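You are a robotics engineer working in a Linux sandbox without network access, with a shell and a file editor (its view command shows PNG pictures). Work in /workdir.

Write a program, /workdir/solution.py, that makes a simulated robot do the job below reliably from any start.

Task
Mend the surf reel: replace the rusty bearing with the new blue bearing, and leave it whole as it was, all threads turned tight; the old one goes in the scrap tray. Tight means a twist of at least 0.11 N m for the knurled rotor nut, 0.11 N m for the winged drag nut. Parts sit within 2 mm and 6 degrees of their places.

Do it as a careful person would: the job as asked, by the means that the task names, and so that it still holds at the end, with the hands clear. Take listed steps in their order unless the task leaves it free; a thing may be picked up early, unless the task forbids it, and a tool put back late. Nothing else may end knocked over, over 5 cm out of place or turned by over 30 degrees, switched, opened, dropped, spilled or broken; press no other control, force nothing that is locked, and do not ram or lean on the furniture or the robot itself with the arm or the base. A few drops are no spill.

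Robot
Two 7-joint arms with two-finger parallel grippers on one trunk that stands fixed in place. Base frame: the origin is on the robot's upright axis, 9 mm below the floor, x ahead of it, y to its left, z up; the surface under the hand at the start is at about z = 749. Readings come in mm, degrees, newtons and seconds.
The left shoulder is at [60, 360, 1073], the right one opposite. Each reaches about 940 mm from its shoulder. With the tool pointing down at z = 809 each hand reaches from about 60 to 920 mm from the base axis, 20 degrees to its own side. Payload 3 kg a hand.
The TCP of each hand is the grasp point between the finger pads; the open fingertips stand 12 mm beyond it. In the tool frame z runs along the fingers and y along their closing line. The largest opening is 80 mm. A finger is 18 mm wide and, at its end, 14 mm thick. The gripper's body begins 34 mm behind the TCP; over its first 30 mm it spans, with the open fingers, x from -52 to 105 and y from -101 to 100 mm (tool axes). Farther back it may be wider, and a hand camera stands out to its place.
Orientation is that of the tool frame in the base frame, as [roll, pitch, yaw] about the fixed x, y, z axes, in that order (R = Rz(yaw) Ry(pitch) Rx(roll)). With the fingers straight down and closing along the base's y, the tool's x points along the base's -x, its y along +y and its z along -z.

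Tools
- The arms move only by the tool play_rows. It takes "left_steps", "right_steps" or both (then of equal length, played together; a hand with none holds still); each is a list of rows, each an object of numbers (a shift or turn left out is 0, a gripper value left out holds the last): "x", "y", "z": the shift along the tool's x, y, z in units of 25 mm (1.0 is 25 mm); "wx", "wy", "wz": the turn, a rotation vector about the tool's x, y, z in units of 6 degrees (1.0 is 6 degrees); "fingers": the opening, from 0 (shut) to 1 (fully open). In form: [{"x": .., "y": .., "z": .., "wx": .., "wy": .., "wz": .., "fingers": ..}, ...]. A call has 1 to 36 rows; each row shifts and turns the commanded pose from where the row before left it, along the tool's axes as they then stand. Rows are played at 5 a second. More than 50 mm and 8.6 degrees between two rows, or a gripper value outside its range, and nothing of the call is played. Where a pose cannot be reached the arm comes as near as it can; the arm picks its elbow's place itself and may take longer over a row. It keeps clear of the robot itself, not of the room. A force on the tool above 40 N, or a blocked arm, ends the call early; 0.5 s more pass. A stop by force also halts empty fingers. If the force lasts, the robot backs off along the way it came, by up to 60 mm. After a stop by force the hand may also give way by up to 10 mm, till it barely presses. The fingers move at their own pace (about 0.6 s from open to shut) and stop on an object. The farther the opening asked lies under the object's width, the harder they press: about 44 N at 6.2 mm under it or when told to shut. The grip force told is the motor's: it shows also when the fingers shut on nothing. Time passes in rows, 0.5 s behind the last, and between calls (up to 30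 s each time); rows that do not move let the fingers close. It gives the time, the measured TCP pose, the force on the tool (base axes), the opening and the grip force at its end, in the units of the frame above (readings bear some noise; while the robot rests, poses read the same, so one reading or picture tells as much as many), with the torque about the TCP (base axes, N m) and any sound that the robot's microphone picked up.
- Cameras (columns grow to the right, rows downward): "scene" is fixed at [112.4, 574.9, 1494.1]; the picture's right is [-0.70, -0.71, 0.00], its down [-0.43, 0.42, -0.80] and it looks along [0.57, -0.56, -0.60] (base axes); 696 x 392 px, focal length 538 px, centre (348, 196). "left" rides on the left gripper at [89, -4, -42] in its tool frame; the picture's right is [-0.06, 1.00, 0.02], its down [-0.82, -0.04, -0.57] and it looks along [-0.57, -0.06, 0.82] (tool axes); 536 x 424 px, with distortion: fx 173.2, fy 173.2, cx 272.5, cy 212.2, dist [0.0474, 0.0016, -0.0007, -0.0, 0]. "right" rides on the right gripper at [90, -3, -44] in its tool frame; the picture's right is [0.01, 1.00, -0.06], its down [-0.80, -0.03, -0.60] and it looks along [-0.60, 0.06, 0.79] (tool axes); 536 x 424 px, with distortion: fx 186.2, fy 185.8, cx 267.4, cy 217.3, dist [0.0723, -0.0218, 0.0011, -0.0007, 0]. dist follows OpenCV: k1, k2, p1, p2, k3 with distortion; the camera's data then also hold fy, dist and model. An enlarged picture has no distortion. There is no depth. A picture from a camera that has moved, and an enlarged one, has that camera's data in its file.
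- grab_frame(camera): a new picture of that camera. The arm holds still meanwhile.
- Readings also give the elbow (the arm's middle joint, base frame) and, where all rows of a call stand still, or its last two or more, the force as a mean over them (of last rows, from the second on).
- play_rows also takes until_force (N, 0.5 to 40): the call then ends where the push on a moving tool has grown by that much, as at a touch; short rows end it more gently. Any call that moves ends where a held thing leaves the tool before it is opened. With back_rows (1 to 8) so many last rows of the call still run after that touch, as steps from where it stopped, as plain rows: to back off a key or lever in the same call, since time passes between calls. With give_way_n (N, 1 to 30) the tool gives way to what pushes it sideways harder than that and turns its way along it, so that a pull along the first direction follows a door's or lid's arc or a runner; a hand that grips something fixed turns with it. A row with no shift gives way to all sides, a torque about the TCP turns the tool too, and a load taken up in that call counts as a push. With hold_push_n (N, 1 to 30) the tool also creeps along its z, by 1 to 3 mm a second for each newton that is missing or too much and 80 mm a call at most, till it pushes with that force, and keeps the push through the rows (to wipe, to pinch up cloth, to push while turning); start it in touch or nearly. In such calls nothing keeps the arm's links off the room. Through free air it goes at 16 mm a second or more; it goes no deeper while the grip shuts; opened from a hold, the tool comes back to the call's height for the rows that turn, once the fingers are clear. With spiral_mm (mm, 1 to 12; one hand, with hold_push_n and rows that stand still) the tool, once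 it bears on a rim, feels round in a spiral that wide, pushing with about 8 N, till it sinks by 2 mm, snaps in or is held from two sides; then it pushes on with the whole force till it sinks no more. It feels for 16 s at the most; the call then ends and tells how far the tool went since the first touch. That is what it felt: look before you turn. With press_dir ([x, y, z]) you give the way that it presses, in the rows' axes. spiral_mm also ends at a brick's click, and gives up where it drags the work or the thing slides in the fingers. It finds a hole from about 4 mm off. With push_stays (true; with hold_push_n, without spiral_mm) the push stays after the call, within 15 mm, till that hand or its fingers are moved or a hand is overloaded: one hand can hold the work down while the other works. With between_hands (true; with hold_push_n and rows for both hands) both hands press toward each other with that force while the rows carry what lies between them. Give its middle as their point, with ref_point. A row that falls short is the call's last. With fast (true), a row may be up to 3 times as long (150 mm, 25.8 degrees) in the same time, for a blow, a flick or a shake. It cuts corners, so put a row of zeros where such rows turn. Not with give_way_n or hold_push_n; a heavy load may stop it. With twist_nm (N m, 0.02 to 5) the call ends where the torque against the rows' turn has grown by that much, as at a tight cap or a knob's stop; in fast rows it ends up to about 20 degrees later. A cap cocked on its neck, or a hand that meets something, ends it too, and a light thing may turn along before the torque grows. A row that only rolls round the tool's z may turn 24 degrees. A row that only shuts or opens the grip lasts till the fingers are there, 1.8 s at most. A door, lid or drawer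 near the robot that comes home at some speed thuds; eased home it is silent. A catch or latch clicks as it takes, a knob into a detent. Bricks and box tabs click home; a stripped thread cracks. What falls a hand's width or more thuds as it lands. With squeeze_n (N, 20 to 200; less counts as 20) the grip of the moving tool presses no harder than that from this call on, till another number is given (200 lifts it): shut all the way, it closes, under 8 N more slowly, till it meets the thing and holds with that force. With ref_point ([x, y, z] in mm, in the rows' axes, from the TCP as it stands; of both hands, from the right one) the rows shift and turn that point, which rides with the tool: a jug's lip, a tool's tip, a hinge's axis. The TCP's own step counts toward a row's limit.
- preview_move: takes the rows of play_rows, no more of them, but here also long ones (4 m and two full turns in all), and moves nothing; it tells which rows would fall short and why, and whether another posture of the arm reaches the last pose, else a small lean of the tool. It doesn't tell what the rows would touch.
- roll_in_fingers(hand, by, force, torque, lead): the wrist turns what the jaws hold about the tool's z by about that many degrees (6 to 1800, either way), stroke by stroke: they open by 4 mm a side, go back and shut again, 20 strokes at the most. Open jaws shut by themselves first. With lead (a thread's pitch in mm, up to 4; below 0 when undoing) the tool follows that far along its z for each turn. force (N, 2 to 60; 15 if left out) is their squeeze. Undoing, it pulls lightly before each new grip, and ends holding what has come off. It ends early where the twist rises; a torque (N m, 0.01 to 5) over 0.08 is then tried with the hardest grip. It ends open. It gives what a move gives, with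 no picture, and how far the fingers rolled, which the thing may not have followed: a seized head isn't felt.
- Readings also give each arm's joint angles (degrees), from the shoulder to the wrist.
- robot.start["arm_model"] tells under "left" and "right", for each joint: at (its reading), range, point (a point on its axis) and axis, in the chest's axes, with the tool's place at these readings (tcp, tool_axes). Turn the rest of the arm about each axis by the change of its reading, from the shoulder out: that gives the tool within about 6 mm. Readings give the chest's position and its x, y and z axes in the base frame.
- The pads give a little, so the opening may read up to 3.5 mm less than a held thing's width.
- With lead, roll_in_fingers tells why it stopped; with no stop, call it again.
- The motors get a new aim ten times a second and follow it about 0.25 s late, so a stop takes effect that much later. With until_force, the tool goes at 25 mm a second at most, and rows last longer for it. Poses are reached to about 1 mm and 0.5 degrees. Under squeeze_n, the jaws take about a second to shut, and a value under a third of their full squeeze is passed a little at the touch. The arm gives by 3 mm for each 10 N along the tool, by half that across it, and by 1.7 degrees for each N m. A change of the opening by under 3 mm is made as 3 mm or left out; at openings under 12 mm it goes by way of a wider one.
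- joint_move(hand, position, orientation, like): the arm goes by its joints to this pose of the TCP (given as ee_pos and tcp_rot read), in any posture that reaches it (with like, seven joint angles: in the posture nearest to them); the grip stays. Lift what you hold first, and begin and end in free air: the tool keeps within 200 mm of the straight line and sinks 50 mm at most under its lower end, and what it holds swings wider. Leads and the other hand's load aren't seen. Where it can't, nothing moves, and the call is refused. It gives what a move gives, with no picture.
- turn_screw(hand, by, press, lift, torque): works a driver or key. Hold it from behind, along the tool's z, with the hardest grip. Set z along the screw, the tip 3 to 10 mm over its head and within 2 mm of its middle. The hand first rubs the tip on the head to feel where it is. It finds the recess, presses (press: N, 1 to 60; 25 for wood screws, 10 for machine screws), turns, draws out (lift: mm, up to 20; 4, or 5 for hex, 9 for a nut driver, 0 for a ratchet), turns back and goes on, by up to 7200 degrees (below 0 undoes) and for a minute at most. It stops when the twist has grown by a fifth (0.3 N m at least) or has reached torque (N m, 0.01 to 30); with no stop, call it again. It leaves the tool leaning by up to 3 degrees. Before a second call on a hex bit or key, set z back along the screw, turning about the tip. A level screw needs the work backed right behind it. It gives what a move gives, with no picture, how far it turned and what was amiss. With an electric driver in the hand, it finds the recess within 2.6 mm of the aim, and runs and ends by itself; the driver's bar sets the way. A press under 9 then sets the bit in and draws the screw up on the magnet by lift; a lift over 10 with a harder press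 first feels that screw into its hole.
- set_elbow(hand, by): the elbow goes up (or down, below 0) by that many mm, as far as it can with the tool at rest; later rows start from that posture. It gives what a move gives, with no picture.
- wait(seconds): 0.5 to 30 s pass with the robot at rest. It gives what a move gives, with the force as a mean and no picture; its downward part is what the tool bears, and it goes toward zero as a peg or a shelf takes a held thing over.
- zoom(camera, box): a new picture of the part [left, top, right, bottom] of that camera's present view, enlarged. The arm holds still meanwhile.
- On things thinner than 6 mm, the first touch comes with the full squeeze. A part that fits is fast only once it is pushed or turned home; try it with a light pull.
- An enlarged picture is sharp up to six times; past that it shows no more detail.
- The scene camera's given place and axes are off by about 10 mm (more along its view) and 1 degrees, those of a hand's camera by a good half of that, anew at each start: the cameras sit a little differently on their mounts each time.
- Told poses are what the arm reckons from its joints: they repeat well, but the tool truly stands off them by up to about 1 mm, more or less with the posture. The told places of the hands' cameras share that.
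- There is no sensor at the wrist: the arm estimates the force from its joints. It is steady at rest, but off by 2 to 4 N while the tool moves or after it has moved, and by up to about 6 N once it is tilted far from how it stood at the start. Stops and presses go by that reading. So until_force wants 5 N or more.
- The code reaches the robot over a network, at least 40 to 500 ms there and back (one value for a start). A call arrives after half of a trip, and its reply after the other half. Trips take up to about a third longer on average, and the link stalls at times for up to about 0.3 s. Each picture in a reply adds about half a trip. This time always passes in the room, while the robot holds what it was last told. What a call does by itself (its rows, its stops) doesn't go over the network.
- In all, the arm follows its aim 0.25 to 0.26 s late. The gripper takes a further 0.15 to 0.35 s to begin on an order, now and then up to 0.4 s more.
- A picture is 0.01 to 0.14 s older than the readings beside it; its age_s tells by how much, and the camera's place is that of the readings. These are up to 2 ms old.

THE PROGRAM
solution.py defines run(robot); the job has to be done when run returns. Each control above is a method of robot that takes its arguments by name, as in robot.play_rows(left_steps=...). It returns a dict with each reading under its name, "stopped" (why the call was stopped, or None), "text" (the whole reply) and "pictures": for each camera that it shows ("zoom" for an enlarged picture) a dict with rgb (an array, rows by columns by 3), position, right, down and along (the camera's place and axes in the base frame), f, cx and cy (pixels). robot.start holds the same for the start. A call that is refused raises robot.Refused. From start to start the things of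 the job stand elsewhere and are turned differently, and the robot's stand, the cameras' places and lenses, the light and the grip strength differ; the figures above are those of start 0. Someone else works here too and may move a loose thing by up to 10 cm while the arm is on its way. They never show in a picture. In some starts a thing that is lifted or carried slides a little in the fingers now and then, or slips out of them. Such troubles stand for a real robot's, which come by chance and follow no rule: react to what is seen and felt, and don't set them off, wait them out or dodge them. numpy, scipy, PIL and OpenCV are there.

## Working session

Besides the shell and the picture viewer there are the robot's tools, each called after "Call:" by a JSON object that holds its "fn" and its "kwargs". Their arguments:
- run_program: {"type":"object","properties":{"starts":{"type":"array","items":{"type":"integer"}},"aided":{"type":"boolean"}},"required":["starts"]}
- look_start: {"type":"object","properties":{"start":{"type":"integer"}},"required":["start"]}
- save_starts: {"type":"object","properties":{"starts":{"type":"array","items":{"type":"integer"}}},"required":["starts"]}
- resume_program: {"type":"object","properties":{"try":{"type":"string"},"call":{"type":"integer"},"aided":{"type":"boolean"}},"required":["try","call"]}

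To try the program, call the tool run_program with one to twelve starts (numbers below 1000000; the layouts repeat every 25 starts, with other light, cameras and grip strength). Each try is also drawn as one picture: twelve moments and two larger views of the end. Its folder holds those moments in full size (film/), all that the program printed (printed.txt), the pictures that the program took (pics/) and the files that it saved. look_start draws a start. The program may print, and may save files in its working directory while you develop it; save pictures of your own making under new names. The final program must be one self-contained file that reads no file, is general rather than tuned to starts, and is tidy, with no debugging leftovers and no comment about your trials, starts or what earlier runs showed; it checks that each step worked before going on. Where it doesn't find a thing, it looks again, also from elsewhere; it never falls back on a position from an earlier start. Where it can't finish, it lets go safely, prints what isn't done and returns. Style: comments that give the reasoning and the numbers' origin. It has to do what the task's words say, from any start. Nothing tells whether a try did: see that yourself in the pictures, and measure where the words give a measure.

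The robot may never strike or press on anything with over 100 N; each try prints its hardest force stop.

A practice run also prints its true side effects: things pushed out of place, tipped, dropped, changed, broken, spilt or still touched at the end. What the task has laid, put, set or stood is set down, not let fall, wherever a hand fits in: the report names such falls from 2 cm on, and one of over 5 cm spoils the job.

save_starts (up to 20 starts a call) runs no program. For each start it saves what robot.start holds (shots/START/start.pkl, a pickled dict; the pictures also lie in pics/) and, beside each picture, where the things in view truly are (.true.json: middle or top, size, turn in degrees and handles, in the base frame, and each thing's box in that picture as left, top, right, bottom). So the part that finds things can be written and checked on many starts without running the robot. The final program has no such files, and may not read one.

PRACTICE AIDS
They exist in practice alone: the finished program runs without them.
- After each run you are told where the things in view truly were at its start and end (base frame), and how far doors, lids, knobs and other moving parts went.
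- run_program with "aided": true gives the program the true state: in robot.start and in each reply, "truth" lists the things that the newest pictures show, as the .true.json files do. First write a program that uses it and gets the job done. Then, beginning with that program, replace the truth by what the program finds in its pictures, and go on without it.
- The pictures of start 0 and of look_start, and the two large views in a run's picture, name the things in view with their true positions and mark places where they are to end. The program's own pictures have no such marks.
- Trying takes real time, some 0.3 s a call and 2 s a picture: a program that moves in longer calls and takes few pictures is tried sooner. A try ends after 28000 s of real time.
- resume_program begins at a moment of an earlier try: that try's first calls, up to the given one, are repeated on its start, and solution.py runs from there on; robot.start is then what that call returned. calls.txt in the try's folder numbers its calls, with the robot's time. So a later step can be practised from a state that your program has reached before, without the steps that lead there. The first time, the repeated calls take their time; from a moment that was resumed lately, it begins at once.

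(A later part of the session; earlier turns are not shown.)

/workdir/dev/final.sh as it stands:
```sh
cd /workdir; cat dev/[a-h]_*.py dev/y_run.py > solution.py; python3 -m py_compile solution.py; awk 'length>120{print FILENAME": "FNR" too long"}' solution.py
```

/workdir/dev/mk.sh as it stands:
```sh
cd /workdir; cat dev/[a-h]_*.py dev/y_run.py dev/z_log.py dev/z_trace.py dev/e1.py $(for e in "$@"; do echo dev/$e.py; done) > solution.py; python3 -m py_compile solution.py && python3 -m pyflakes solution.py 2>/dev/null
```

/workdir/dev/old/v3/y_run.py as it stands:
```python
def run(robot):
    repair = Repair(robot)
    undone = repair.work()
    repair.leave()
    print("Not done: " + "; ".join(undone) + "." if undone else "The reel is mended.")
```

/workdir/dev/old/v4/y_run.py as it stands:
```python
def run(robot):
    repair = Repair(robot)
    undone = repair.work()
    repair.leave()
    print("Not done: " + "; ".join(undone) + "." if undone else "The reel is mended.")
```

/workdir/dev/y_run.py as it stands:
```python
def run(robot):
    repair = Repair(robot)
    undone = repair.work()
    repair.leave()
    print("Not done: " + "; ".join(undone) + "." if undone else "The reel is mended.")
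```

View /workdir/pics/m.png

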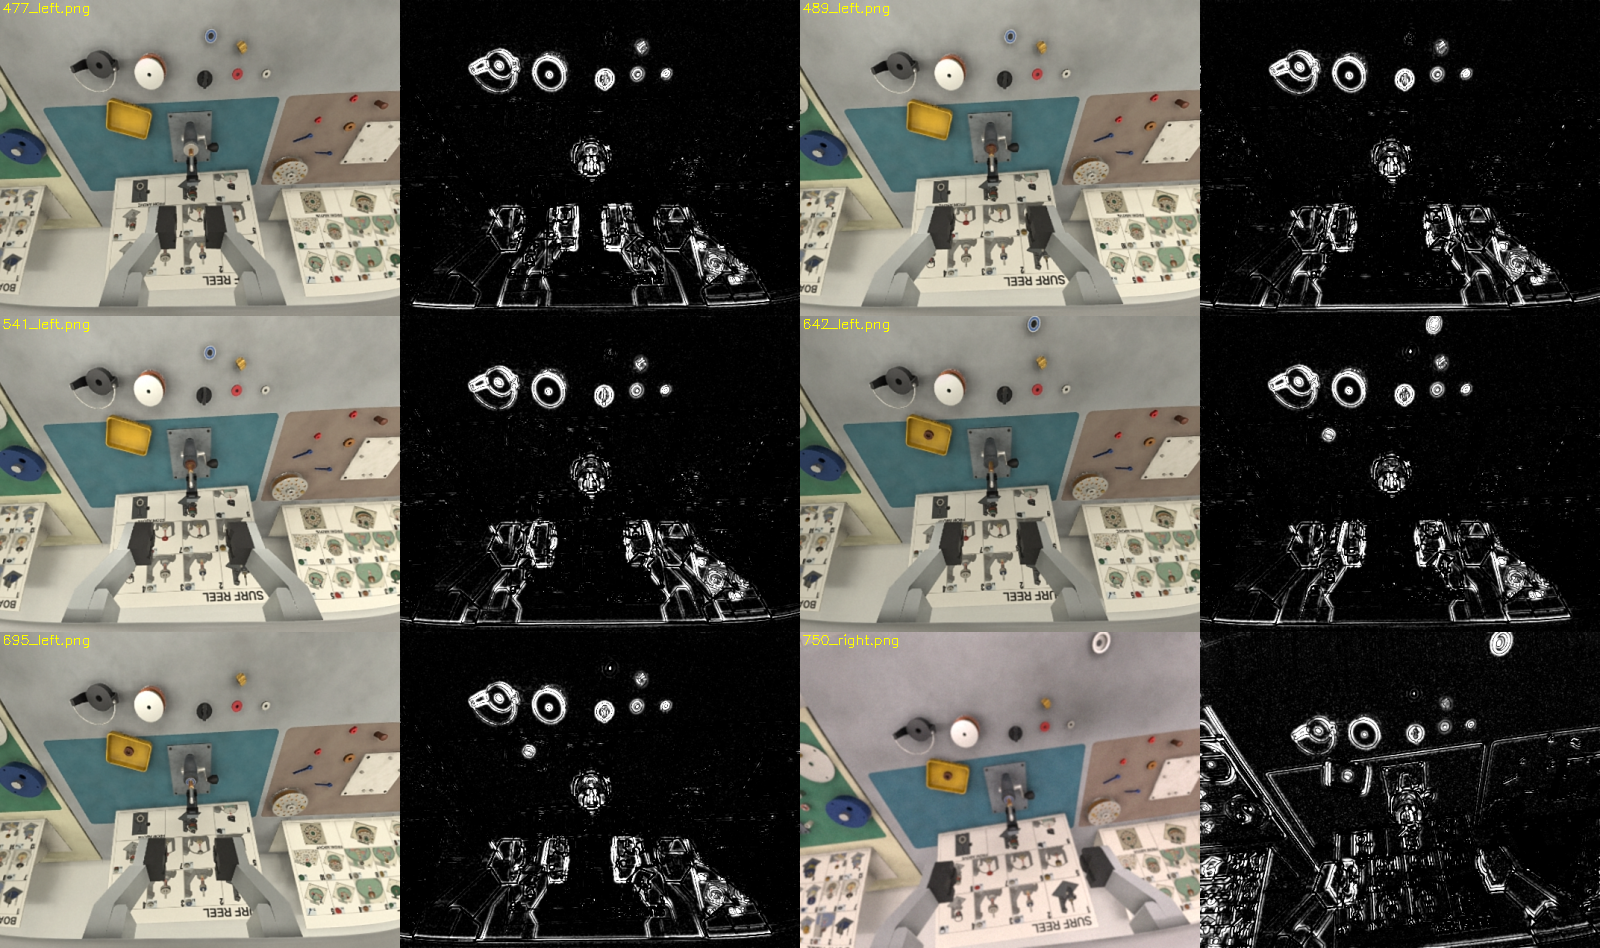

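```bash
cd /workdir; sh dev/final.sh; sh dev/mk.sh
```

```text
(no output)
```

Call:
{"fn": "run_program", "kwargs": {"starts": [500,501,502,503,504,505,506,507,508,509,510,511]}}

```text
start 500: the program ran to its end; ended at 2393 s after 1034 calls; force stops 1, the hardest at 40 N; side effects: none; picture: runs/114_start500/film.png
truly, at the start (base frame, mm): blue bearing middle [453.0, 65.0, 754.0], turned -21.0 degrees; surf reel rotor middle [607.0, 84.0, 861.0], turned -89.0 degrees; surf reel spool middle [599.0, 84.0, 881.0], turned -89.0 degrees; winged drag nut middle [599.0, 84.0, 915.0], turned -89.0 degrees; scrap tray top [666.0, -88.0, 753.0], turned -97.0 degrees; scrap tray middle [666.0, -88.0, 760.0], turned -97.0 degrees; pawl spring middle [619.0, 333.0, 753.0], turned -167.0 degrees
truly, at the end (base frame, mm): surf reel rotor middle [607.0, 85.0, 861.0], turned -89.0 degrees; surf reel spool middle [599.0, 84.0, 881.0], turned -91.0 degrees; winged drag nut middle [599.0, 84.0, 915.0], turned 164.0 degrees; rusty bearing middle [665.0, -88.0, 758.0], turned -93.0 degrees; scrap tray top [666.0, -88.0, 753.0], turned -97.0 degrees; twin grip handle middle [429.0, -634.0, 764.0], turned -101.0 degrees; brass drive gear middle [428.0, -517.0, 754.0], turned -64.0 degrees; pinion gear middle [480.0, -505.0, 756.0], turned -137.0 degrees
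axis [599.3  83.6 749.1] slack 0.15 1.0 left
wrench . . . yaw -139 [ 41.  28.  -2. 117. -74.  56. -43.]
!! 1229.7 12 bearing stopped in row 2 (left hand): the force on the too
wrench *2 *15 *6 *8 *27 *6 . . yaw -156 [  -9.   35.   49.  124. -106.   66.  -44.]
The reel is mended.
0:38 1:26 2:200 3:38 4:25 5:35 6:38 7:453 8:57 9:42 10:99 11:88 12:95 13:57 14:59 15:472 16:40 17:178 18:54 19:57 20:193 21:26 22:14

start 501: the program ran to its end; ended at 2076 s after 965 calls; force stops 0; side effects: none; picture: runs/114_start501/film.png
truly, at the start (base frame, mm): blue bearing middle [498.0, 0.0, 746.0], turned 30.0 degrees; surf reel rotor middle [630.0, 60.0, 852.0], turned -93.0 degrees; surf reel spool middle [621.0, 60.0, 873.0], turned -93.0 degrees; winged drag nut middle [621.0, 60.0, 907.0], turned 178.0 degrees; scrap tray top [599.0, -73.0, 744.0], turned -78.0 degrees; red pawl middle [629.0, 322.0, 744.0], turned 52.0 degrees; pawl spring middle [669.0, 310.0, 744.0], turned 170.0 degrees; surf reel leaflet middle [874.0, -41.0, 873.0], turned -85.0 degrees; scrap tray middle [599.0, -73.0, 751.0], turned -78.0 degrees; red pawl middle [651.0, 398.0, 744.0], turned -54.0 degrees; gear cover middle [644.0, -410.0, 759.0], turned -160.0 degrees; fly reel spool middle [777.0, 327.0, 760.0], turned -70.0 degrees
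truly, at the end (base frame, mm): surf reel rotor middle [630.0, 60.0, 852.0], turned -93.0 degrees; surf reel spool middle [621.0, 60.0, 873.0], turned -97.0 degrees; winged drag nut middle [621.0, 60.0, 907.0], turned 164.0 degrees; rusty bearing middle [598.0, -74.0, 750.0], turned -94.0 degrees; scrap tray top [599.0, -73.0, 744.0], turned -78.0 degrees; brass drive gear middle [398.0, -544.0, 745.0], turned -80.0 degrees; twin grip handle middle [463.0, -639.0, 755.0], turned -54.0 degrees; pinion gear middle [479.0, -545.0, 748.0], turned -120.0 degrees
axis [621.4  60.5 741.2] slack 0.74 -3.0 left
wrench . . . yaw -141 [ 37.  32.   3. 111. -76.  57. -44.]
wrench *7 *3 *3 *0 *0 *15 . . yaw -156 [  -2.   37.   43.  118. -105.   64.  -46.]
The reel is mended.
0:34 1:22 2:184 3:33 4:22 5:34 6:34 7:415 8:52 9:42 10:86 11:74 12:84 13:58 14:58 15:437 16:32 17:46 18:42 19:55 20:186 21:23 22:13

start 502: the program ran to its end; ended at 2183 s after 965 calls; force stops 0; side effects: none; picture: runs/114_start502/film.png
truly, at the start (base frame, mm): blue bearing middle [625.0, -136.0, 742.0], turned 97.0 degrees; surf reel rotor middle [755.0, -117.0, 849.0], turned -91.0 degrees; surf reel spool middle [746.0, -116.0, 869.0], turned -91.0 degrees; winged drag nut middle [746.0, -116.0, 904.0], turned 61.0 degrees; scrap tray top [743.0, -273.0, 741.0], turned -87.0 degrees; red pawl middle [723.0, 106.0, 741.0], turned 62.0 degrees; pawl spring middle [761.0, 146.0, 741.0], turned 160.0 degrees; bronze click wheel middle [674.0, 273.0, 740.0], turned -59.0 degrees; red pawl middle [734.0, 272.0, 741.0], turned 16.0 degrees; pawl spring middle [789.0, 229.0, 741.0], turned -114.0 degrees; gear bridge middle [576.0, -558.0, 774.0], turned -110.0 degrees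; fly reel spool middle [868.0, 170.0, 757.0], turned -89.0 degrees
truly, at the end (base frame, mm): blue bearing middle [746.0, -116.0, 831.0], turned 50.0 degrees; surf reel rotor middle [755.0, -117.0, 849.0], turned -91.0 degrees; surf reel spool middle [746.0, -116.0, 869.0], turned -95.0 degrees; winged drag nut middle [746.0, -116.0, 903.0], turned 179.0 degrees; rusty bearing middle [740.0, -274.0, 746.0], turned 130.0 degrees; scrap tray top [743.0, -273.0, 741.0], turned -87.0 degrees
axis [ 746.3 -116.7  737.2] slack 0.48 -1.5 right
wrench . . . yaw 152 [   3.   44.   28.   99. -102.   55.  -54.]
wrench *0 *0 *1 *1 *1 *2 . . yaw 133 [ 17.  47.  17.  89. -81.  65. -54.]
The reel is mended.
0:38 1:23 2:186 3:36 4:25 5:35 6:40 7:430 8:55 9:41 10:98 11:91 12:86 13:58 14:66 15:442 16:36 17:43 18:64 19:52 20:189 21:29 22:13

start 503: the program ran to its end; ended at 2063 s after 1013 calls; force stops 0; side effects: none; picture: runs/114_start503/film.png
truly, at the start (base frame, mm): blue bearing middle [540.0, 142.0, 739.0], turned 134.0 degrees; surf reel rotor middle [661.0, 46.0, 845.0], turned -95.0 degrees; surf reel spool middle [652.0, 47.0, 866.0], turned -95.0 degrees; winged drag nut middle [652.0, 47.0, 901.0], turned -116.0 degrees; scrap tray top [618.0, -129.0, 737.0], turned -114.0 degrees; gear cover middle [657.0, -419.0, 752.0], turned -130.0 degrees; scrap tray middle [618.0, -129.0, 744.0], turned -114.0 degrees; pawl spring middle [709.0, 295.0, 737.0], turned 162.0 degrees; red pawl middle [627.0, 371.0, 737.0], turned -20.0 degrees; red pawl middle [691.0, 356.0, 737.0], turned -2.0 degrees; bronze click wheel middle [617.0, 416.0, 737.0], turned -115.0 degrees; gear bridge middle [460.0, -396.0, 770.0], turned -56.0 degrees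; fly reel spool middle [810.0, 315.0, 753.0], turned -117.0 degrees; pinion gear middle [518.0, -498.0, 741.0], turned -49.0 degrees
truly, at the end (base frame, mm): surf reel rotor middle [661.0, 47.0, 845.0], turned -94.0 degrees; surf reel spool middle [653.0, 47.0, 866.0], turned -96.0 degrees; winged drag nut middle [652.0, 47.0, 900.0], turned -2.0 degrees; rusty bearing middle [616.0, -130.0, 743.0], turned 150.0 degrees; scrap tray top [618.0, -129.0, 737.0], turned -114.0 degrees
axis [652.5  47.6 733. ] slack 1.28 -4.5 left
wrench . . . yaw -140 [ 13.  43.  31. 102. -89.  72. -46.]
wrench *20 *1 *4 *1 *8 . . . yaw -157 [   2.   40.   38.  111. -105.   62.  -48.]
The reel is mended.
0:32 1:19 2:147 3:32 4:21 5:35 6:33 7:401 8:57 9:42 10:87 11:111 12:81 13:114 14:50 15:426 16:31 17:50 18:43 19:43 20:172 21:20 22:10

start 504: the program ran to its end; ended at 2099 s after 988 calls; force stops 1, the hardest at 40 N; side effects: none; picture: runs/114_start504/film.png
truly, at the start (base frame, mm): blue bearing middle [756.0, 271.0, 737.0], turned 171.0 degrees; surf reel rotor middle [778.0, 163.0, 844.0], turned -83.0 degrees; surf reel spool middle [770.0, 162.0, 864.0], turned -83.0 degrees; winged drag nut middle [770.0, 162.0, 898.0], turned -83.0 degrees; scrap tray top [699.0, -6.0, 736.0], turned -68.0 degrees; scrap tray middle [699.0, -6.0, 743.0], turned -68.0 degrees; gear bridge middle [674.0, -318.0, 769.0], turned -17.0 degrees
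truly, at the end (base frame, mm): surf reel rotor middle [778.0, 163.0, 844.0], turned -83.0 degrees; surf reel spool middle [770.0, 162.0, 864.0], turned -86.0 degrees; winged drag nut middle [770.0, 162.0, 898.0], turned 155.0 degrees; rusty bearing middle [698.0, -6.0, 741.0], turned 112.0 degrees; scrap tray top [699.0, -6.0, 736.0], turned -68.0 degrees
axis [770.3 162.1 732.3] slack 0.00 7.0 left
wrench . . . yaw -129 [  3.  53.  32.  86. -91.  73. -54.]
!! 1104.6 12 bearing stopped in row 3 (left hand): the force on the too
wrench *8 *1 *5 *1 *15 *8 . . yaw -144 [  -7.   51.   38.   95. -105.   64.  -56.]
The reel is mended.
0:35 1:26 2:165 3:34 4:22 5:36 6:34 7:417 8:52 9:44 10:83 11:77 12:82 13:48 14:121 15:429 16:35 17:45 18:43 19:48 20:179 21:23 22:12

start 505: the program ran to its end; ended at 2407 s after 1241 calls; force stops 3, the hardest at 40 N; side effects: none; picture: runs/114_start505/film.png
truly, at the start (base frame, mm): blue bearing middle [552.0, 162.0, 747.0], turned 173.0 degrees; surf reel rotor middle [583.0, 43.0, 853.0], turned -89.0 degrees; surf reel spool middle [575.0, 42.0, 874.0], turned -89.0 degrees; winged drag nut middle [575.0, 42.0, 909.0], turned -164.0 degrees; scrap tray top [549.0, -163.0, 745.0], turned -105.0 degrees; scrap tray middle [549.0, -163.0, 752.0], turned -105.0 degrees; red pawl middle [503.0, 298.0, 745.0], turned 25.0 degrees
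truly, at the end (base frame, mm): surf reel rotor middle [583.0, 43.0, 853.0], turned -89.0 degrees; surf reel spool middle [575.0, 42.0, 874.0], turned -91.0 degrees; winged drag nut middle [575.0, 42.0, 908.0], turned 164.0 degrees; rusty bearing middle [547.0, -164.0, 751.0], turned -70.0 degrees; scrap tray top [549.0, -163.0, 745.0], turned -105.0 degrees; brass drive gear middle [471.0, -566.0, 746.0], turned -98.0 degrees; wooden grip middle [515.0, 560.0, 754.0], turned -107.0 degrees; twin grip handle middle [434.0, -716.0, 756.0], turned -80.0 degrees
axis [574.6  42.2 741.9] slack 1.79 1.0 left
wrench . . . yaw -144 [  5.  38.  44. 116. -92.  76. -40.]
!! 786.0 09 retainer stopped in row 12 (left hand): the held thing left
!! 991.0 12 bearing stopped in row 14 (left hand): the held thing left
!! 1085.1 12 bearing stopped in row 1 (left hand): the force on the too
wrench *1 *6 *8 *6 *10 *5 . . yaw -162 [  19.   26.   22.  124. -101.   51.  -41.]
!! 1743.1 17 gear stopped in row 10 (left hand): the held thing left
!! 1798.1 17 gear stopped in row 20 (left hand): the held thing left
!! 1858.7 17 gear stopped in row 18 (left hand): the held thing left
!! 1968.0 17 gear stopped in row 5 (left hand): the force on the too
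!! 1970.1 17 gear stopped in row 4 (left hand): the force on the too
!! 2099.2 18 shim stopped in row 13 (left hand): the held thing left
The reel is mended.
0:29 1:37 2:133 3:32 4:24 5:31 6:31 7:386 8:59 9:39 10:87 11:72 12:128 13:99 14:55 15:446 16:28 17:353 18:84 19:43 20:176 21:19 22:10

start 506: the program ran to its end; ended at 2212 s after 985 calls; force stops 0; side effects: none; picture: runs/114_start506/film.png
truly, at the start (base frame, mm): blue bearing middle [640.0, 92.0, 745.0], turned 73.0 degrees; surf reel rotor middle [538.0, 3.0, 852.0], turned -92.0 degrees; surf reel spool middle [530.0, 4.0, 872.0], turned -92.0 degrees; winged drag nut middle [530.0, 4.0, 907.0], turned 86.0 degrees; scrap tray top [476.0, -134.0, 743.0], turned -118.0 degrees; scrap tray middle [476.0, -134.0, 751.0], turned -118.0 degrees; pawl spring middle [555.0, 265.0, 744.0], turned -150.0 degrees; red pawl middle [487.0, 296.0, 744.0], turned -14.0 degrees; pawl spring middle [555.0, 370.0, 744.0], turned 169.0 degrees; red pawl middle [479.0, 392.0, 744.0], turned -27.0 degrees
truly, at the end (base frame, mm): surf reel rotor middle [538.0, 4.0, 852.0], turned -91.0 degrees; surf reel spool middle [530.0, 3.0, 872.0], turned -95.0 degrees; winged drag nut middle [530.0, 4.0, 906.0], turned 163.0 degrees; rusty bearing middle [476.0, -135.0, 749.0], turned -93.0 degrees; scrap tray top [476.0, -134.0, 743.0], turned -118.0 degrees; brass drive gear middle [388.0, -600.0, 745.0], turned -76.0 degrees; pinion gear middle [452.0, -561.0, 747.0], turned -76.0 degrees; wooden grip middle [471.0, 495.0, 752.0], turned -120.0 degrees; twin grip handle middle [348.0, -705.0, 755.0], turned -48.0 degrees; red sealed bearing middle [483.0, -592.0, 745.0], turned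 -122.0 degrees; gear bridge middle [403.0, -472.0, 777.0], turned -96.0 degrees
axis [530.1   3.5 739.9] slack 1.57 -1.5 left
wrench . . . yaw -150 [ 16.  33.  37. 120. -90.  71. -39.]
wrench *0 *4 *1 *3 *1 *7 . . yaw -166 [   5.   32.   44.  127. -105.   64.  -41.]
The reel is mended.
0:37 1:36 2:160 3:35 4:24 5:36 6:35 7:444 8:58 9:48 10:85 11:83 12:88 13:71 14:74 15:450 16:39 17:59 18:48 19:56 20:198 21:25 22:14

start 507: the program ran to its end; ended at 2161 s after 1062 calls; force stops 0; side effects: none; picture: runs/114_start507/film.png
truly, at the start (base frame, mm): blue bearing middle [615.0, -114.0, 745.0], turned 43.0 degrees; surf reel rotor middle [793.0, -79.0, 851.0], turned -85.0 degrees; surf reel spool middle [785.0, -80.0, 872.0], turned -85.0 degrees; winged drag nut middle [785.0, -80.0, 908.0], turned -112.0 degrees; scrap tray top [705.0, 85.0, 743.0], turned -166.0 degrees
truly, at the end (base frame, mm): blue bearing middle [785.0, -80.0, 833.0], turned 78.0 degrees; surf reel rotor middle [793.0, -79.0, 851.0], turned -85.0 degrees; surf reel spool middle [785.0, -80.0, 872.0], turned -87.0 degrees; winged drag nut middle [785.0, -80.0, 906.0], turned -16.0 degrees; rusty bearing middle [703.0, 83.0, 749.0], turned -109.0 degrees; scrap tray top [705.0, 85.0, 743.0], turned -166.0 degrees
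axis [784.8 -80.1 739.3] slack 2.13 5.0 right
wrench . . . yaw 150 [ 26.  48.   2.  85. -82.  45. -61.]
!! 795.0 09 retainer stopped in row 5 (right hand): the held thing left
!! 818.5 09 retainer stopped in row 20 (right hand): the held thing lef
wrench *1 *12 *28 *1 *0 *1 . . yaw 134 [ 26.  54.   7.  74. -72.  63. -61.]
The reel is mended.
0:35 1:19 2:123 3:32 4:25 5:32 6:36 7:422 8:49 9:60 10:82 11:80 12:82 13:205 14:51 15:436 16:58 17:34 18:37 19:40 20:177 21:25 22:12

start 508: the program ran to its end; ended at 2221 s after 1026 calls; force stops 0; side effects: none; picture: runs/114_start508/film.png
truly, at the start (base frame, mm): blue bearing middle [670.0, 123.0, 746.0], turned -48.0 degrees; surf reel rotor middle [640.0, 13.0, 852.0], turned -89.0 degrees; surf reel spool middle [632.0, 13.0, 873.0], turned -89.0 degrees; winged drag nut middle [632.0, 13.0, 907.0], turned -89.0 degrees; scrap tray top [581.0, -152.0, 744.0], turned -83.0 degrees; red pawl middle [536.0, 300.0, 744.0], turned 27.0 degrees; red pawl middle [575.0, 341.0, 744.0], turned 19.0 degrees; pawl spring middle [663.0, 261.0, 744.0], turned 144.0 degrees; bronze click wheel middle [620.0, 392.0, 744.0], turned -121.0 degrees; scrap tray middle [581.0, -152.0, 751.0], turned -83.0 degrees; surf reel leaflet middle [872.0, -125.0, 873.0], turned -88.0 degrees; pawl spring middle [679.0, 367.0, 744.0], turned -172.0 degrees
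truly, at the end (base frame, mm): surf reel rotor middle [640.0, 13.0, 852.0], turned -90.0 degrees; surf reel spool middle [631.0, 13.0, 873.0], turned -91.0 degrees; winged drag nut middle [632.0, 13.0, 907.0], turned 178.0 degrees; rusty bearing middle [579.0, -154.0, 750.0], turned 113.0 degrees; scrap tray top [581.0, -152.0, 744.0], turned -83.0 degrees; brass drive gear middle [457.0, -572.0, 745.0], turned -122.0 degrees
axis [631.7  12.4 741.2] slack 0.03 0.5 left
wrench . . . yaw -144 [ 33.  37.  11. 104. -79.  61. -47.]
wrench *1 *1 *1 *10 *1 *1 . . yaw -160 [ 20.  35.  22. 111. -98.  54. -47.]
The reel is mended.
0:35 1:45 2:189 3:38 4:23 5:34 6:34 7:435 8:54 9:42 10:83 11:75 12:97 13:61 14:56 15:445 16:32 17:110 18:43 19:54 20:191 21:23 22:13

start 509: the program ran to its end; ended at 2230 s after 1135 calls; force stops 0; side effects: none; picture: runs/114_start509/film.png
truly, at the start (base frame, mm): blue bearing middle [695.0, 79.0, 745.0], turned 93.0 degrees; surf reel rotor middle [771.0, -83.0, 851.0], turned -90.0 degrees; surf reel spool middle [762.0, -83.0, 872.0], turned -90.0 degrees; winged drag nut middle [762.0, -83.0, 907.0], turned 22.0 degrees; scrap tray top [767.0, -237.0, 743.0], turned -123.0 degrees; red pawl middle [705.0, 236.0, 743.0], turned 81.0 degrees; red pawl middle [714.0, 284.0, 743.0], turned 3.0 degrees
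truly, at the end (base frame, mm): blue bearing middle [763.0, -83.0, 833.0], turned 124.0 degrees; surf reel rotor middle [771.0, -83.0, 851.0], turned -89.0 degrees; surf reel spool middle [763.0, -83.0, 872.0], turned -93.0 degrees; winged drag nut middle [762.0, -83.0, 906.0], turned -180.0 degrees; rusty bearing middle [766.0, -237.0, 749.0], turned -115.0 degrees; scrap tray top [767.0, -237.0, 743.0], turned -123.0 degrees
axis [762.5 -83.2 739.4] slack 1.37 0.5 right
wrench . . . yaw 150 [ 13.  47.  20.  91. -93.  54. -57.]
!! 1127.2 15 nut stopped in row 4 (right hand): the held thing left
!! 1165.6 15 nut stopped in row 5 (right hand): the held thing left
wrench . *5 *12 . . . . . yaw 139 [ 44.  49. -18.  86. -60.  47. -62.]
wrench *5 . *22 *8 *15 *21 . . yaw 134 [ 40.  50. -12.  83. -60.  53. -61.]
!! 1876.9 17 gear stopped in row 8 (right hand): the held thing left
The reel is mended.
0:34 1:28 2:134 3:31 4:22 5:32 6:32 7:377 8:47 9:37 10:75 11:77 12:76 13:49 14:48 15:723 16:32 17:78 18:39 19:48 20:171 21:24 22:10

start 510: the program ran to its end; ended at 1992 s after 983 calls; force stops 0; side effects: none; picture: runs/114_start510/film.png
truly, at the start (base frame, mm): blue bearing middle [420.0, 100.0, 739.0], turned 65.0 degrees; surf reel rotor middle [550.0, 55.0, 846.0], turned -93.0 degrees; surf reel spool middle [542.0, 55.0, 866.0], turned -93.0 degrees; winged drag nut middle [542.0, 55.0, 901.0], turned -9.0 degrees; scrap tray top [491.0, -93.0, 738.0], turned -81.0 degrees; red pawl middle [535.0, 322.0, 738.0], turned 68.0 degrees
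truly, at the end (base frame, mm): surf reel rotor middle [550.0, 55.0, 846.0], turned -94.0 degrees; surf reel spool middle [542.0, 55.0, 866.0], turned -92.0 degrees; winged drag nut middle [542.0, 55.0, 900.0], turned -16.0 degrees; rusty bearing middle [488.0, -94.0, 743.0], turned 74.0 degrees; scrap tray top [491.0, -93.0, 738.0], turned -81.0 degrees; twin grip handle middle [351.0, -605.0, 749.0], turned -140.0 degrees; pinion gear middle [448.0, -582.0, 741.0], turned -99.0 degrees
axis [541.3  55.4 735.3] slack 1.41 -3.5 left
wrench . . . yaw -146 [ 32.  26.  14. 123. -82.  60. -37.]
wrench *15 *3 *1 *0 *16 *13 . . yaw -160 [  -6.   33.   50.  130. -108.   66.  -39.]
The reel is mended.
0:31 1:23 2:150 3:38 4:21 5:35 6:33 7:401 8:50 9:40 10:84 11:76 12:76 13:48 14:53 15:423 16:32 17:62 18:48 19:52 20:177 21:22 22:11

start 511: the program ran to its end; ended at 2883 s after 1243 calls; force stops 0; side effects: none; picture: runs/114_start511/film.png
truly, at the start (base frame, mm): blue bearing middle [662.0, 402.0, 752.0], turned -20.0 degrees; surf reel rotor middle [794.0, 155.0, 859.0], turned -86.0 degrees; surf reel spool middle [786.0, 154.0, 879.0], turned -86.0 degrees; winged drag nut middle [786.0, 154.0, 915.0], turned 108.0 degrees; scrap tray top [582.0, 244.0, 751.0], turned 108.0 degrees; scrap tray middle [582.0, 244.0, 758.0], turned 108.0 degrees
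truly, at the end (base frame, mm): surf reel rotor middle [794.0, 155.0, 859.0], turned -85.0 degrees; surf reel spool middle [786.0, 154.0, 879.0], turned -88.0 degrees; winged drag nut middle [786.0, 154.0, 913.0], turned 179.0 degrees; rusty bearing middle [579.0, 244.0, 756.0], turned 180.0 degrees; scrap tray top [582.0, 244.0, 751.0], turned 108.0 degrees
axis [785.  153.8 748.1] slack 1.22 4.5 left
!! 306.8 05 shim stopped in row 17 (left hand): the held thing left
wrench . . . yaw -130 [  6.  52.  28.  82. -88.  71. -56.]
wrench . . . yaw -129 [  3.  54.  33.  82. -91.  74. -57.]
!! 1616.3 13 retainer stopped in row 11 (left hand): the held thing left
wrench *10 *10 . *12 *1 *13 . . yaw -144 [ 20.  44.   4.  91. -83.  47. -58.]
The reel is mended.
0:39 1:31 2:149 3:36 4:24 5:42 6:40 7:846 8:55 9:43 10:87 11:87 12:101 13:363 14:60 15:464 16:34 17:47 18:52 19:48 20:190 21:25 22:13
```

```bash
cd /workdir; cat dev/tr.sh; awk '/===== 17/,/===== 18/' runs/114_start505/trace.txt | grep -vE "settle|^    move" | cut -c1-135 | awk '/t=18[6-9]|t=19|t=20|spot|\|/' | tail -75
```

```text
# usage: tr.sh run start step [grep -v pattern]
awk "/===== $3 /{f=1} /===== $(($3+1)) /{f=0} f" /workdir/runs/$1_start$2/trace.txt | grep -v "${4:-XXXX}" | sed -e 's/ Tz=.*//; s/  */ /g; s/\[ /[/g; s/ t=[0-9.]*//; s/ -> / /; s/; the commanded.*//; s/stopped in row/stop/; s/the force on the tool/force/; s/ g=[0-9]*//' | cut -c1-150
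   spot (0, 0) 0.0 0.58 0.55 [-69.7 127.7] [-69.9 127.7]
      | heard: thud
      | stopped in row 20 (left hand): the held thing left the tool; the commanded pose is now the measured one
   spot (90, 0) 160.0 0.01 0.05 [-82.5 155.6] [-76.6 156.7]
   spot (90, 0) 32.0 0.49 0.44 [ -2.4 113.5] [ -3.1 113.4]
      | heard: thud
      | stopped in row 18 (left hand): the held thing left the tool; the commanded pose is now the measured one
  travel 0 -> True #961 t=1861.9 l at=[ -2.3 113.4 189.8] y=0 l=0 w=0.0 g=34 F=[-1.8  0.5 -1. ] Tz=0.02 j=[ 43. -20.  14.  31.] err=[ 0
    roll -180 -> True #964 t=1865.5 l at=[ -2.5 113.7 189.9] y=-180 l=0 w=0.0 g=34 F=[-0.4 -0.7 -0.8] Tz=0.03 j=[  73.  -48.   32. -132
   spot (0, 0) 0.0 0.0 0.0 [22.4 95.3] [-7.1 97.6]
  sight clicker gear -> 0.0 #966 t=1866.5 l at=[ -2.3 113.8 189.7] y=-180 l=0 w=0.0 g=33 F=[-0.5 -1.1 -0.7] Tz=0.01 j=[  73.  -48.   32
    unwind 1013.6 -> None #969 t=1877.7 l at=[-116.3  206.9  442.8] y=0 l=0 w=0.0 g=33 F=[-0.5 -1.9 -1.5] Tz=-0.18 j=[  8.   6. -27.  1
  travel 0.0 -> True #970 t=1879.8 l at=[-139.8   -2.1  349.9] y=0 l=0 w=0.0 g=34 F=[-0.4  0.  -0.9] Tz=-0.05 j=[ 26.  13. -12.  36.] e
  travel 0 -> True #974 t=1885.1 l at=[119.1 323.4 190.2] y=0 l=0 w=0.0 g=33 F=[-1.3 -0.7 -0.2] Tz=-0.1 j=[ 6. -6. 23.  2.] err=[0. 0. 
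    roll -180 -> True #977 t=1888.7 l at=[120.  323.5 190.7] y=-180 l=0 w=0.0 g=33 F=[-1.  -0.8 -0.8] Tz=-0.05 j=[  33.  -30.   27. -16
   spot (90, 0) 115.0 0.56 0.28 [111.9 315. ] [110.8 315.1]
  sight clicker gear -> 0.42 #979 t=1889.7 l at=[120.1 323.2 190.7] y=-180 l=0 w=0.0 g=33 F=[-1.1 -0.5 -0.4] Tz=-0.04 j=[  33.  -30.   
  travel 0.0 -> True #980 t=1895.9 l at=[-140.3   -2.8  349.9] y=0 l=0 w=0.0 g=33 F=[-0.2  0.3 -2.6] Tz=-0.21 j=[ 52. -16. -18.  29.] e
      | stopped in row 35 (left hand): the force on the tool changed by as much as was asked; the commanded pose now lies on the row's 
      | stopped in row 4 (left hand): the force on the tool changed by as much as was asked; the commanded pose now lies on the row's l
    feel -> False #987 t=1912.3 l at=[111.4 314.6  25.7] y=-65 l=24 w=26.0 g=0 F=[-1.8  0.1  1.5] Tz=0.09 j=[ 35. -38.  45. -77.] err=[
  travel -65.0 24 25.5 -> False #987 t=1912.3 l at=[111.4 314.6  25.7] y=-65 l=24 w=26.0 g=0 F=[-1.8  0.1  1.5] Tz=0.09 j=[ 35. -38.  4
  pick clicker gear -65.0 -> False #987 t=1912.3 l at=[111.4 314.6  25.7] y=-65 l=24 w=26.0 g=0 F=[-1.8  0.1  1.5] Tz=0.09 j=[ 35. -38.
  travel 0 -> True #989 t=1917.5 l at=[110.3 315.1 190.1] y=0 l=0 w=26.0 g=0 F=[-1.1 -0.1 -0.2] Tz=-0.05 j=[ 21. -19.  23.   7.] err=[-
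    roll -180 -> True #992 t=1921.0 l at=[110.  314.7 190. ] y=-180 l=0 w=26.0 g=0 F=[-0.6 -1.2 -1. ] Tz=0.0 j=[  52.  -46.   32. -160.
   spot (90, 0) 113.0 0.61 0.35 [112.3 315.1] [107.8 313.7]
  sight clicker gear -> 0.48 #994 t=1922.2 l at=[110.1 314.9 190.2] y=-180 l=0 w=26.0 g=0 F=[-0.6 -1.2 -0.5] Tz=0.07 j=[  52.  -46.   3
  travel 0.0 -> True #995 t=1928.4 l at=[-140.    -2.9  348.8] y=0 l=0 w=26.0 g=0 F=[-0.8  0.2 -0.6] Tz=-0.07 j=[ 66. -35. -32.  18.] e
    feel -> True #1000 t=1942.7 l at=[109.6 314.3  24.6] y=-157 l=0 w=17.0 g=0 F=[-0.3 -0.1  0.8] Tz=0.08 j=[  38.  -36.   48. -129.] e
  travel -157.0 0 17 -> True #1000 t=1942.7 l at=[109.6 314.3  24.6] y=-157 l=0 w=17.0 g=0 F=[-0.3 -0.1  0.8] Tz=0.08 j=[  38.  -36.   
    feel -> True #1001 t=1944.3 l at=[109.4 314.1   6.3] y=-157 l=0 w=17.0 g=0 F=[-0.5 -0.5  0.4] Tz=0.06 j=[  37.  -35.   50. -128.] e
    grip 0 200 -> False #1007 t=1949.9 l at=[110.1 314.5   6.4] y=-157 l=0 w=5.5 g=43 F=[-1.2 -0.9 -0.1] Tz=0.05 j=[  37.  -35.   50. -
  pick clicker gear -157.0 -> True #1007 t=1949.9 l at=[110.  314.5   6.5] y=-157 l=0 w=5.5 g=43 F=[-1.2 -0.9 -0.1] Tz=0.05 j=[  37.  -
    feel -> True #1008 t=1951.1 l at=[110.  313.7  18.2] y=-157 l=0 w=5.5 g=43 F=[-1.  -1.4 -3.2] Tz=0.03 j=[  38.  -36.   49. -129.] e
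    feel -> True #1010 t=1966.5 l at=[-179.3   88.8   11.3] y=-135 l=0 w=5.5 g=42 F=[0.5 0.1 1.1] Tz=0.09 j=[ 140.  -94.  -29. -145.] e
  travel -135.0 0 -> True #1010 t=1966.5 l at=[-179.3   88.8   11.3] y=-135 l=0 w=5.5 g=42 F=[0.5 0.1 1.1] Tz=0.09 j=[ 140.  -94.  -29.
      | stopped in row 5 (left hand): the force on the tool passed its limit at 40 N (the readings are from after the stop); the comman
      | stopped in row 4 (left hand): the force on the tool passed its limit at 40 N (the readings are from after the stop); the comman
    feel -> False #1013 t=1970.1 l at=[-179.9   89.6    6.5] y=-135 l=0 w=5.5 g=42 F=[ 0.1 -0.8  0.8] Tz=0.01 j=[ 142.  -95.  -30. -147
  lower clicker gear -135.0 0 -> True #1014 t=1971.3 l at=[-179.9   89.6    6.4] y=-135 l=0 w=16.6 g=0 F=[ 0.1 -0.9  0.8] Tz=0.01 j=[ 1
  set_down clicker gear -135.0 -> None #1014 t=1971.3 l at=[-179.9   89.6    6.4] y=-135 l=0 w=16.6 g=0 F=[ 0.1 -0.9  0.8] Tz=0.01 j=[ 
  stand_up clicker gear -> None #1014 t=1971.3 l at=[-179.9   89.6    6.4] y=-135 l=0 w=16.6 g=0 F=[ 0.1 -0.9  0.8] Tz=0.01 j=[ 142.  -
    unwind 1013.6 -> None #1016 t=1977.8 l at=[-115.9  206.8  443.1] y=0 l=0 w=16.6 g=0 F=[-1.2 -1.8 -0.4] Tz=0.02 j=[  8.   6. -27.  1
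  travel -180 -> True #1017 t=1983.3 l at=[-180.4   90.6  190.1] y=-180 l=0 w=16.6 g=0 F=[ 0.4  0.2 -0.9] Tz=0.1 j=[  -8.   42.  -12. -
    roll 180 -> True #1020 t=1986.8 l at=[-180.7   90.9  189.6] y=0 l=0 w=16.6 g=0 F=[ 0.   0.  -1.7] Tz=-0.12 j=[ 14.  20. -13.  31.] 
   spot (90, 0) 136.0 0.48 0.46 [-172.9   97.5] [-172.    97.6]
  sight clicker gear -> 0.47 #1022 t=1987.9 l at=[-180.5   90.8  189.8] y=0 l=0 w=16.6 g=0 F=[ 0.   0.1 -1.4] Tz=-0.1 j=[ 14.  20. -13.
  travel 0.0 -> True #1023 t=1990.4 l at=[-139.9   -1.8  349.8] y=0 l=0 w=16.6 g=0 F=[-1.6 -0.4 -1.5] Tz=0.11 j=[ 18.  22. -11.  38.] e
    feel -> True #1028 t=2003.5 l at=[-172.5   98.7   18.6] y=-44 l=24 w=25.4 g=0 F=[-0.7 -0.3  1.7] Tz=0.06 j=[ -45.   90.   29. -118.
  travel -44.0 24 25.5 -> True #1028 t=2003.5 l at=[-172.5   98.7   18.6] y=-44 l=24 w=25.4 g=0 F=[-0.7 -0.3  1.7] Tz=0.06 j=[ -45.   9
    feel -> True #1031 t=2006.7 l at=[-172.2   97.3   -0. ] y=-44 l=24 w=25.4 g=0 F=[-0.3  0.1  2.7] Tz=0.06 j=[ -44.   90.   34. -118.
    grip 0 200 -> False #1033 t=2008.9 l at=[-172.2   97.3   -0. ] y=-44 l=24 w=14.3 g=43 F=[-0.3 -0.2  2.8] Tz=0.07 j=[ -44.   90.   3
  pick clicker gear -44.0 -> True #1033 t=2008.9 l at=[-172.4   97.5   -0. ] y=-44 l=24 w=14.3 g=43 F=[-0.3 -0.2  2.8] Tz=0.07 j=[ -44.
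    feel -> True #1034 t=2010.1 l at=[-172.5   97.9   11.5] y=-44 l=24 w=14.3 g=43 F=[-0.2  0.1 -1.4] Tz=-0.03 j=[ -45.   90.   31. -11
    feel -> True #1037 t=2025.5 l at=[-130.   170.2   12.1] y=-126 l=-52 w=14.3 g=43 F=[ 1.  -1.6  0. ] Tz=0.13 j=[ 19.  20.  27. -14.]
  travel -125.9 -52 -> True #1038 t=2026.5 l at=[-130.   170.3   12.3] y=-126 l=-52 w=14.3 g=43 F=[ 1.1 -1.4  0. ] Tz=0.14 j=[ 19.  20.
    feel -> True #1039 t=2028.5 l at=[-130.   169.8   -1.2] y=-126 l=-52 w=14.3 g=44 F=[ 1.1 -1.6  0. ] Tz=0.25 j=[ 19.  20.  30. -13.]
  lower clicker gear -125.9 -52 -> True #1040 t=2029.7 l at=[-130.1  169.9   -1.2] y=-126 l=-52 w=25.2 g=0 F=[ 1.2 -1.6  0.1] Tz=0.26 j
  set_down clicker gear -45 -52 -> None #1040 t=2029.7 l at=[-130.1  169.9   -1.2] y=-126 l=-52 w=25.2 g=0 F=[ 1.2 -1.6  0.1] Tz=0.26 j
  stand_up clicker gear -> None #1040 t=2029.7 l at=[-130.1  169.9   -1.2] y=-126 l=-52 w=25.2 g=0 F=[ 1.2 -1.6  0.1] Tz=0.26 j=[ 19.  
  travel -180 -> True #1041 t=2034.7 l at=[-130.3  169.1  189.6] y=-180 l=0 w=25.2 g=0 F=[-1.4 -1.7 -1.7] Tz=-0.03 j=[  -7.   28.  -11.
    roll 180 -> True #1044 t=2038.3 l at=[-130.5  168.9  189.6] y=0 l=0 w=25.2 g=0 F=[-1.   0.5 -1.3] Tz=0.0 j=[ 13.   9. -11.  19.] er
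   spot (0, 0) 0.0 0.56 0.55 [-139.1  158. ] [-138.6  158.3]
  sight clicker gear -> 0.56 #1046 t=2039.3 l at=[-130.5  169.1  189.7] y=0 l=0 w=25.2 g=0 F=[-0.8  0.4 -0.9] Tz=0.04 j=[ 13.   9. -11.
    feel -> True #1049 t=2049.7 l at=[-139.1  158.3   10.7] y=-15 l=0 w=25.2 g=0 F=[-0.9  0.   1.1] Tz=0.09 j=[ 5. 16. 20. 18.] err=[-0
  travel -15.0 0.0 24 -> True #1049 t=2049.7 l at=[-139.1  158.3   10.7] y=-15 l=0 w=25.2 g=0 F=[-0.9  0.   1.1] Tz=0.09 j=[ 5. 16. 20.
    feel -> True #1050 t=2050.9 l at=[-139.1  158.1   -0.2] y=-15 l=0 w=25.2 g=0 F=[-0.9 -0.5  0.8] Tz=0.09 j=[ 4. 16. 22. 18.] err=[-0
    grip 14.2 200 -> True #1051 t=2052.2 l at=[-139.1  158.1   -0.2] y=-15 l=0 w=14.3 g=43 F=[-1.  -0.5  0.4] Tz=0.07 j=[ 4. 16. 22. 18
  pick clicker gear -15.0 -> True #1051 t=2052.2 l at=[-138.9  158.    -0. ] y=-15 l=0 w=14.3 g=43 F=[-1.  -0.5  0.4] Tz=0.07 j=[ 4. 16
    feel -> True #1052 t=2053.4 l at=[-139.   157.9   11.9] y=-15 l=0 w=14.3 g=44 F=[-0.9 -0.4 -2.4] Tz=-0.11 j=[ 5. 16. 20. 18.] err=[
  fetch clicker gear -> None #1052 t=2053.4 l at=[-139.   157.9   11.9] y=-15 l=0 w=14.3 g=44 F=[-0.9 -0.4 -2.4] Tz=-0.11 j=[ 5. 16. 20
    feel -> True #1054 t=2060.9 l at=[  0.    0.3 168.4] y=-89 l=0 w=14.1 g=43 F=[-0.3  0.3  1.6] Tz=0.01 j=[ 17.  15.  21. -51.] err=[
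  travel -89.0 0.0 -> True #1054 t=2060.9 l at=[  0.    0.3 168.4] y=-89 l=0 w=14.1 g=43 F=[-0.3  0.3  1.6] Tz=0.01 j=[ 17.  15.  21. -
    feel -> True #1055 t=2063.0 l at=[  0.   -0.  159.7] y=-89 l=0 w=14.1 g=43 F=[-0.7 -0.1  1.9] Tz=0.08 j=[ 17.  16.  22. -51.] err=[
    feel -> True #1056 t=2065.8 l at=[  0.1  -0.1 120.9] y=-89 l=0 w=14.1 g=43 F=[-2.9  0.8  4.9] Tz=0.12 j=[ 16.  16.  26. -50.] err=[
```

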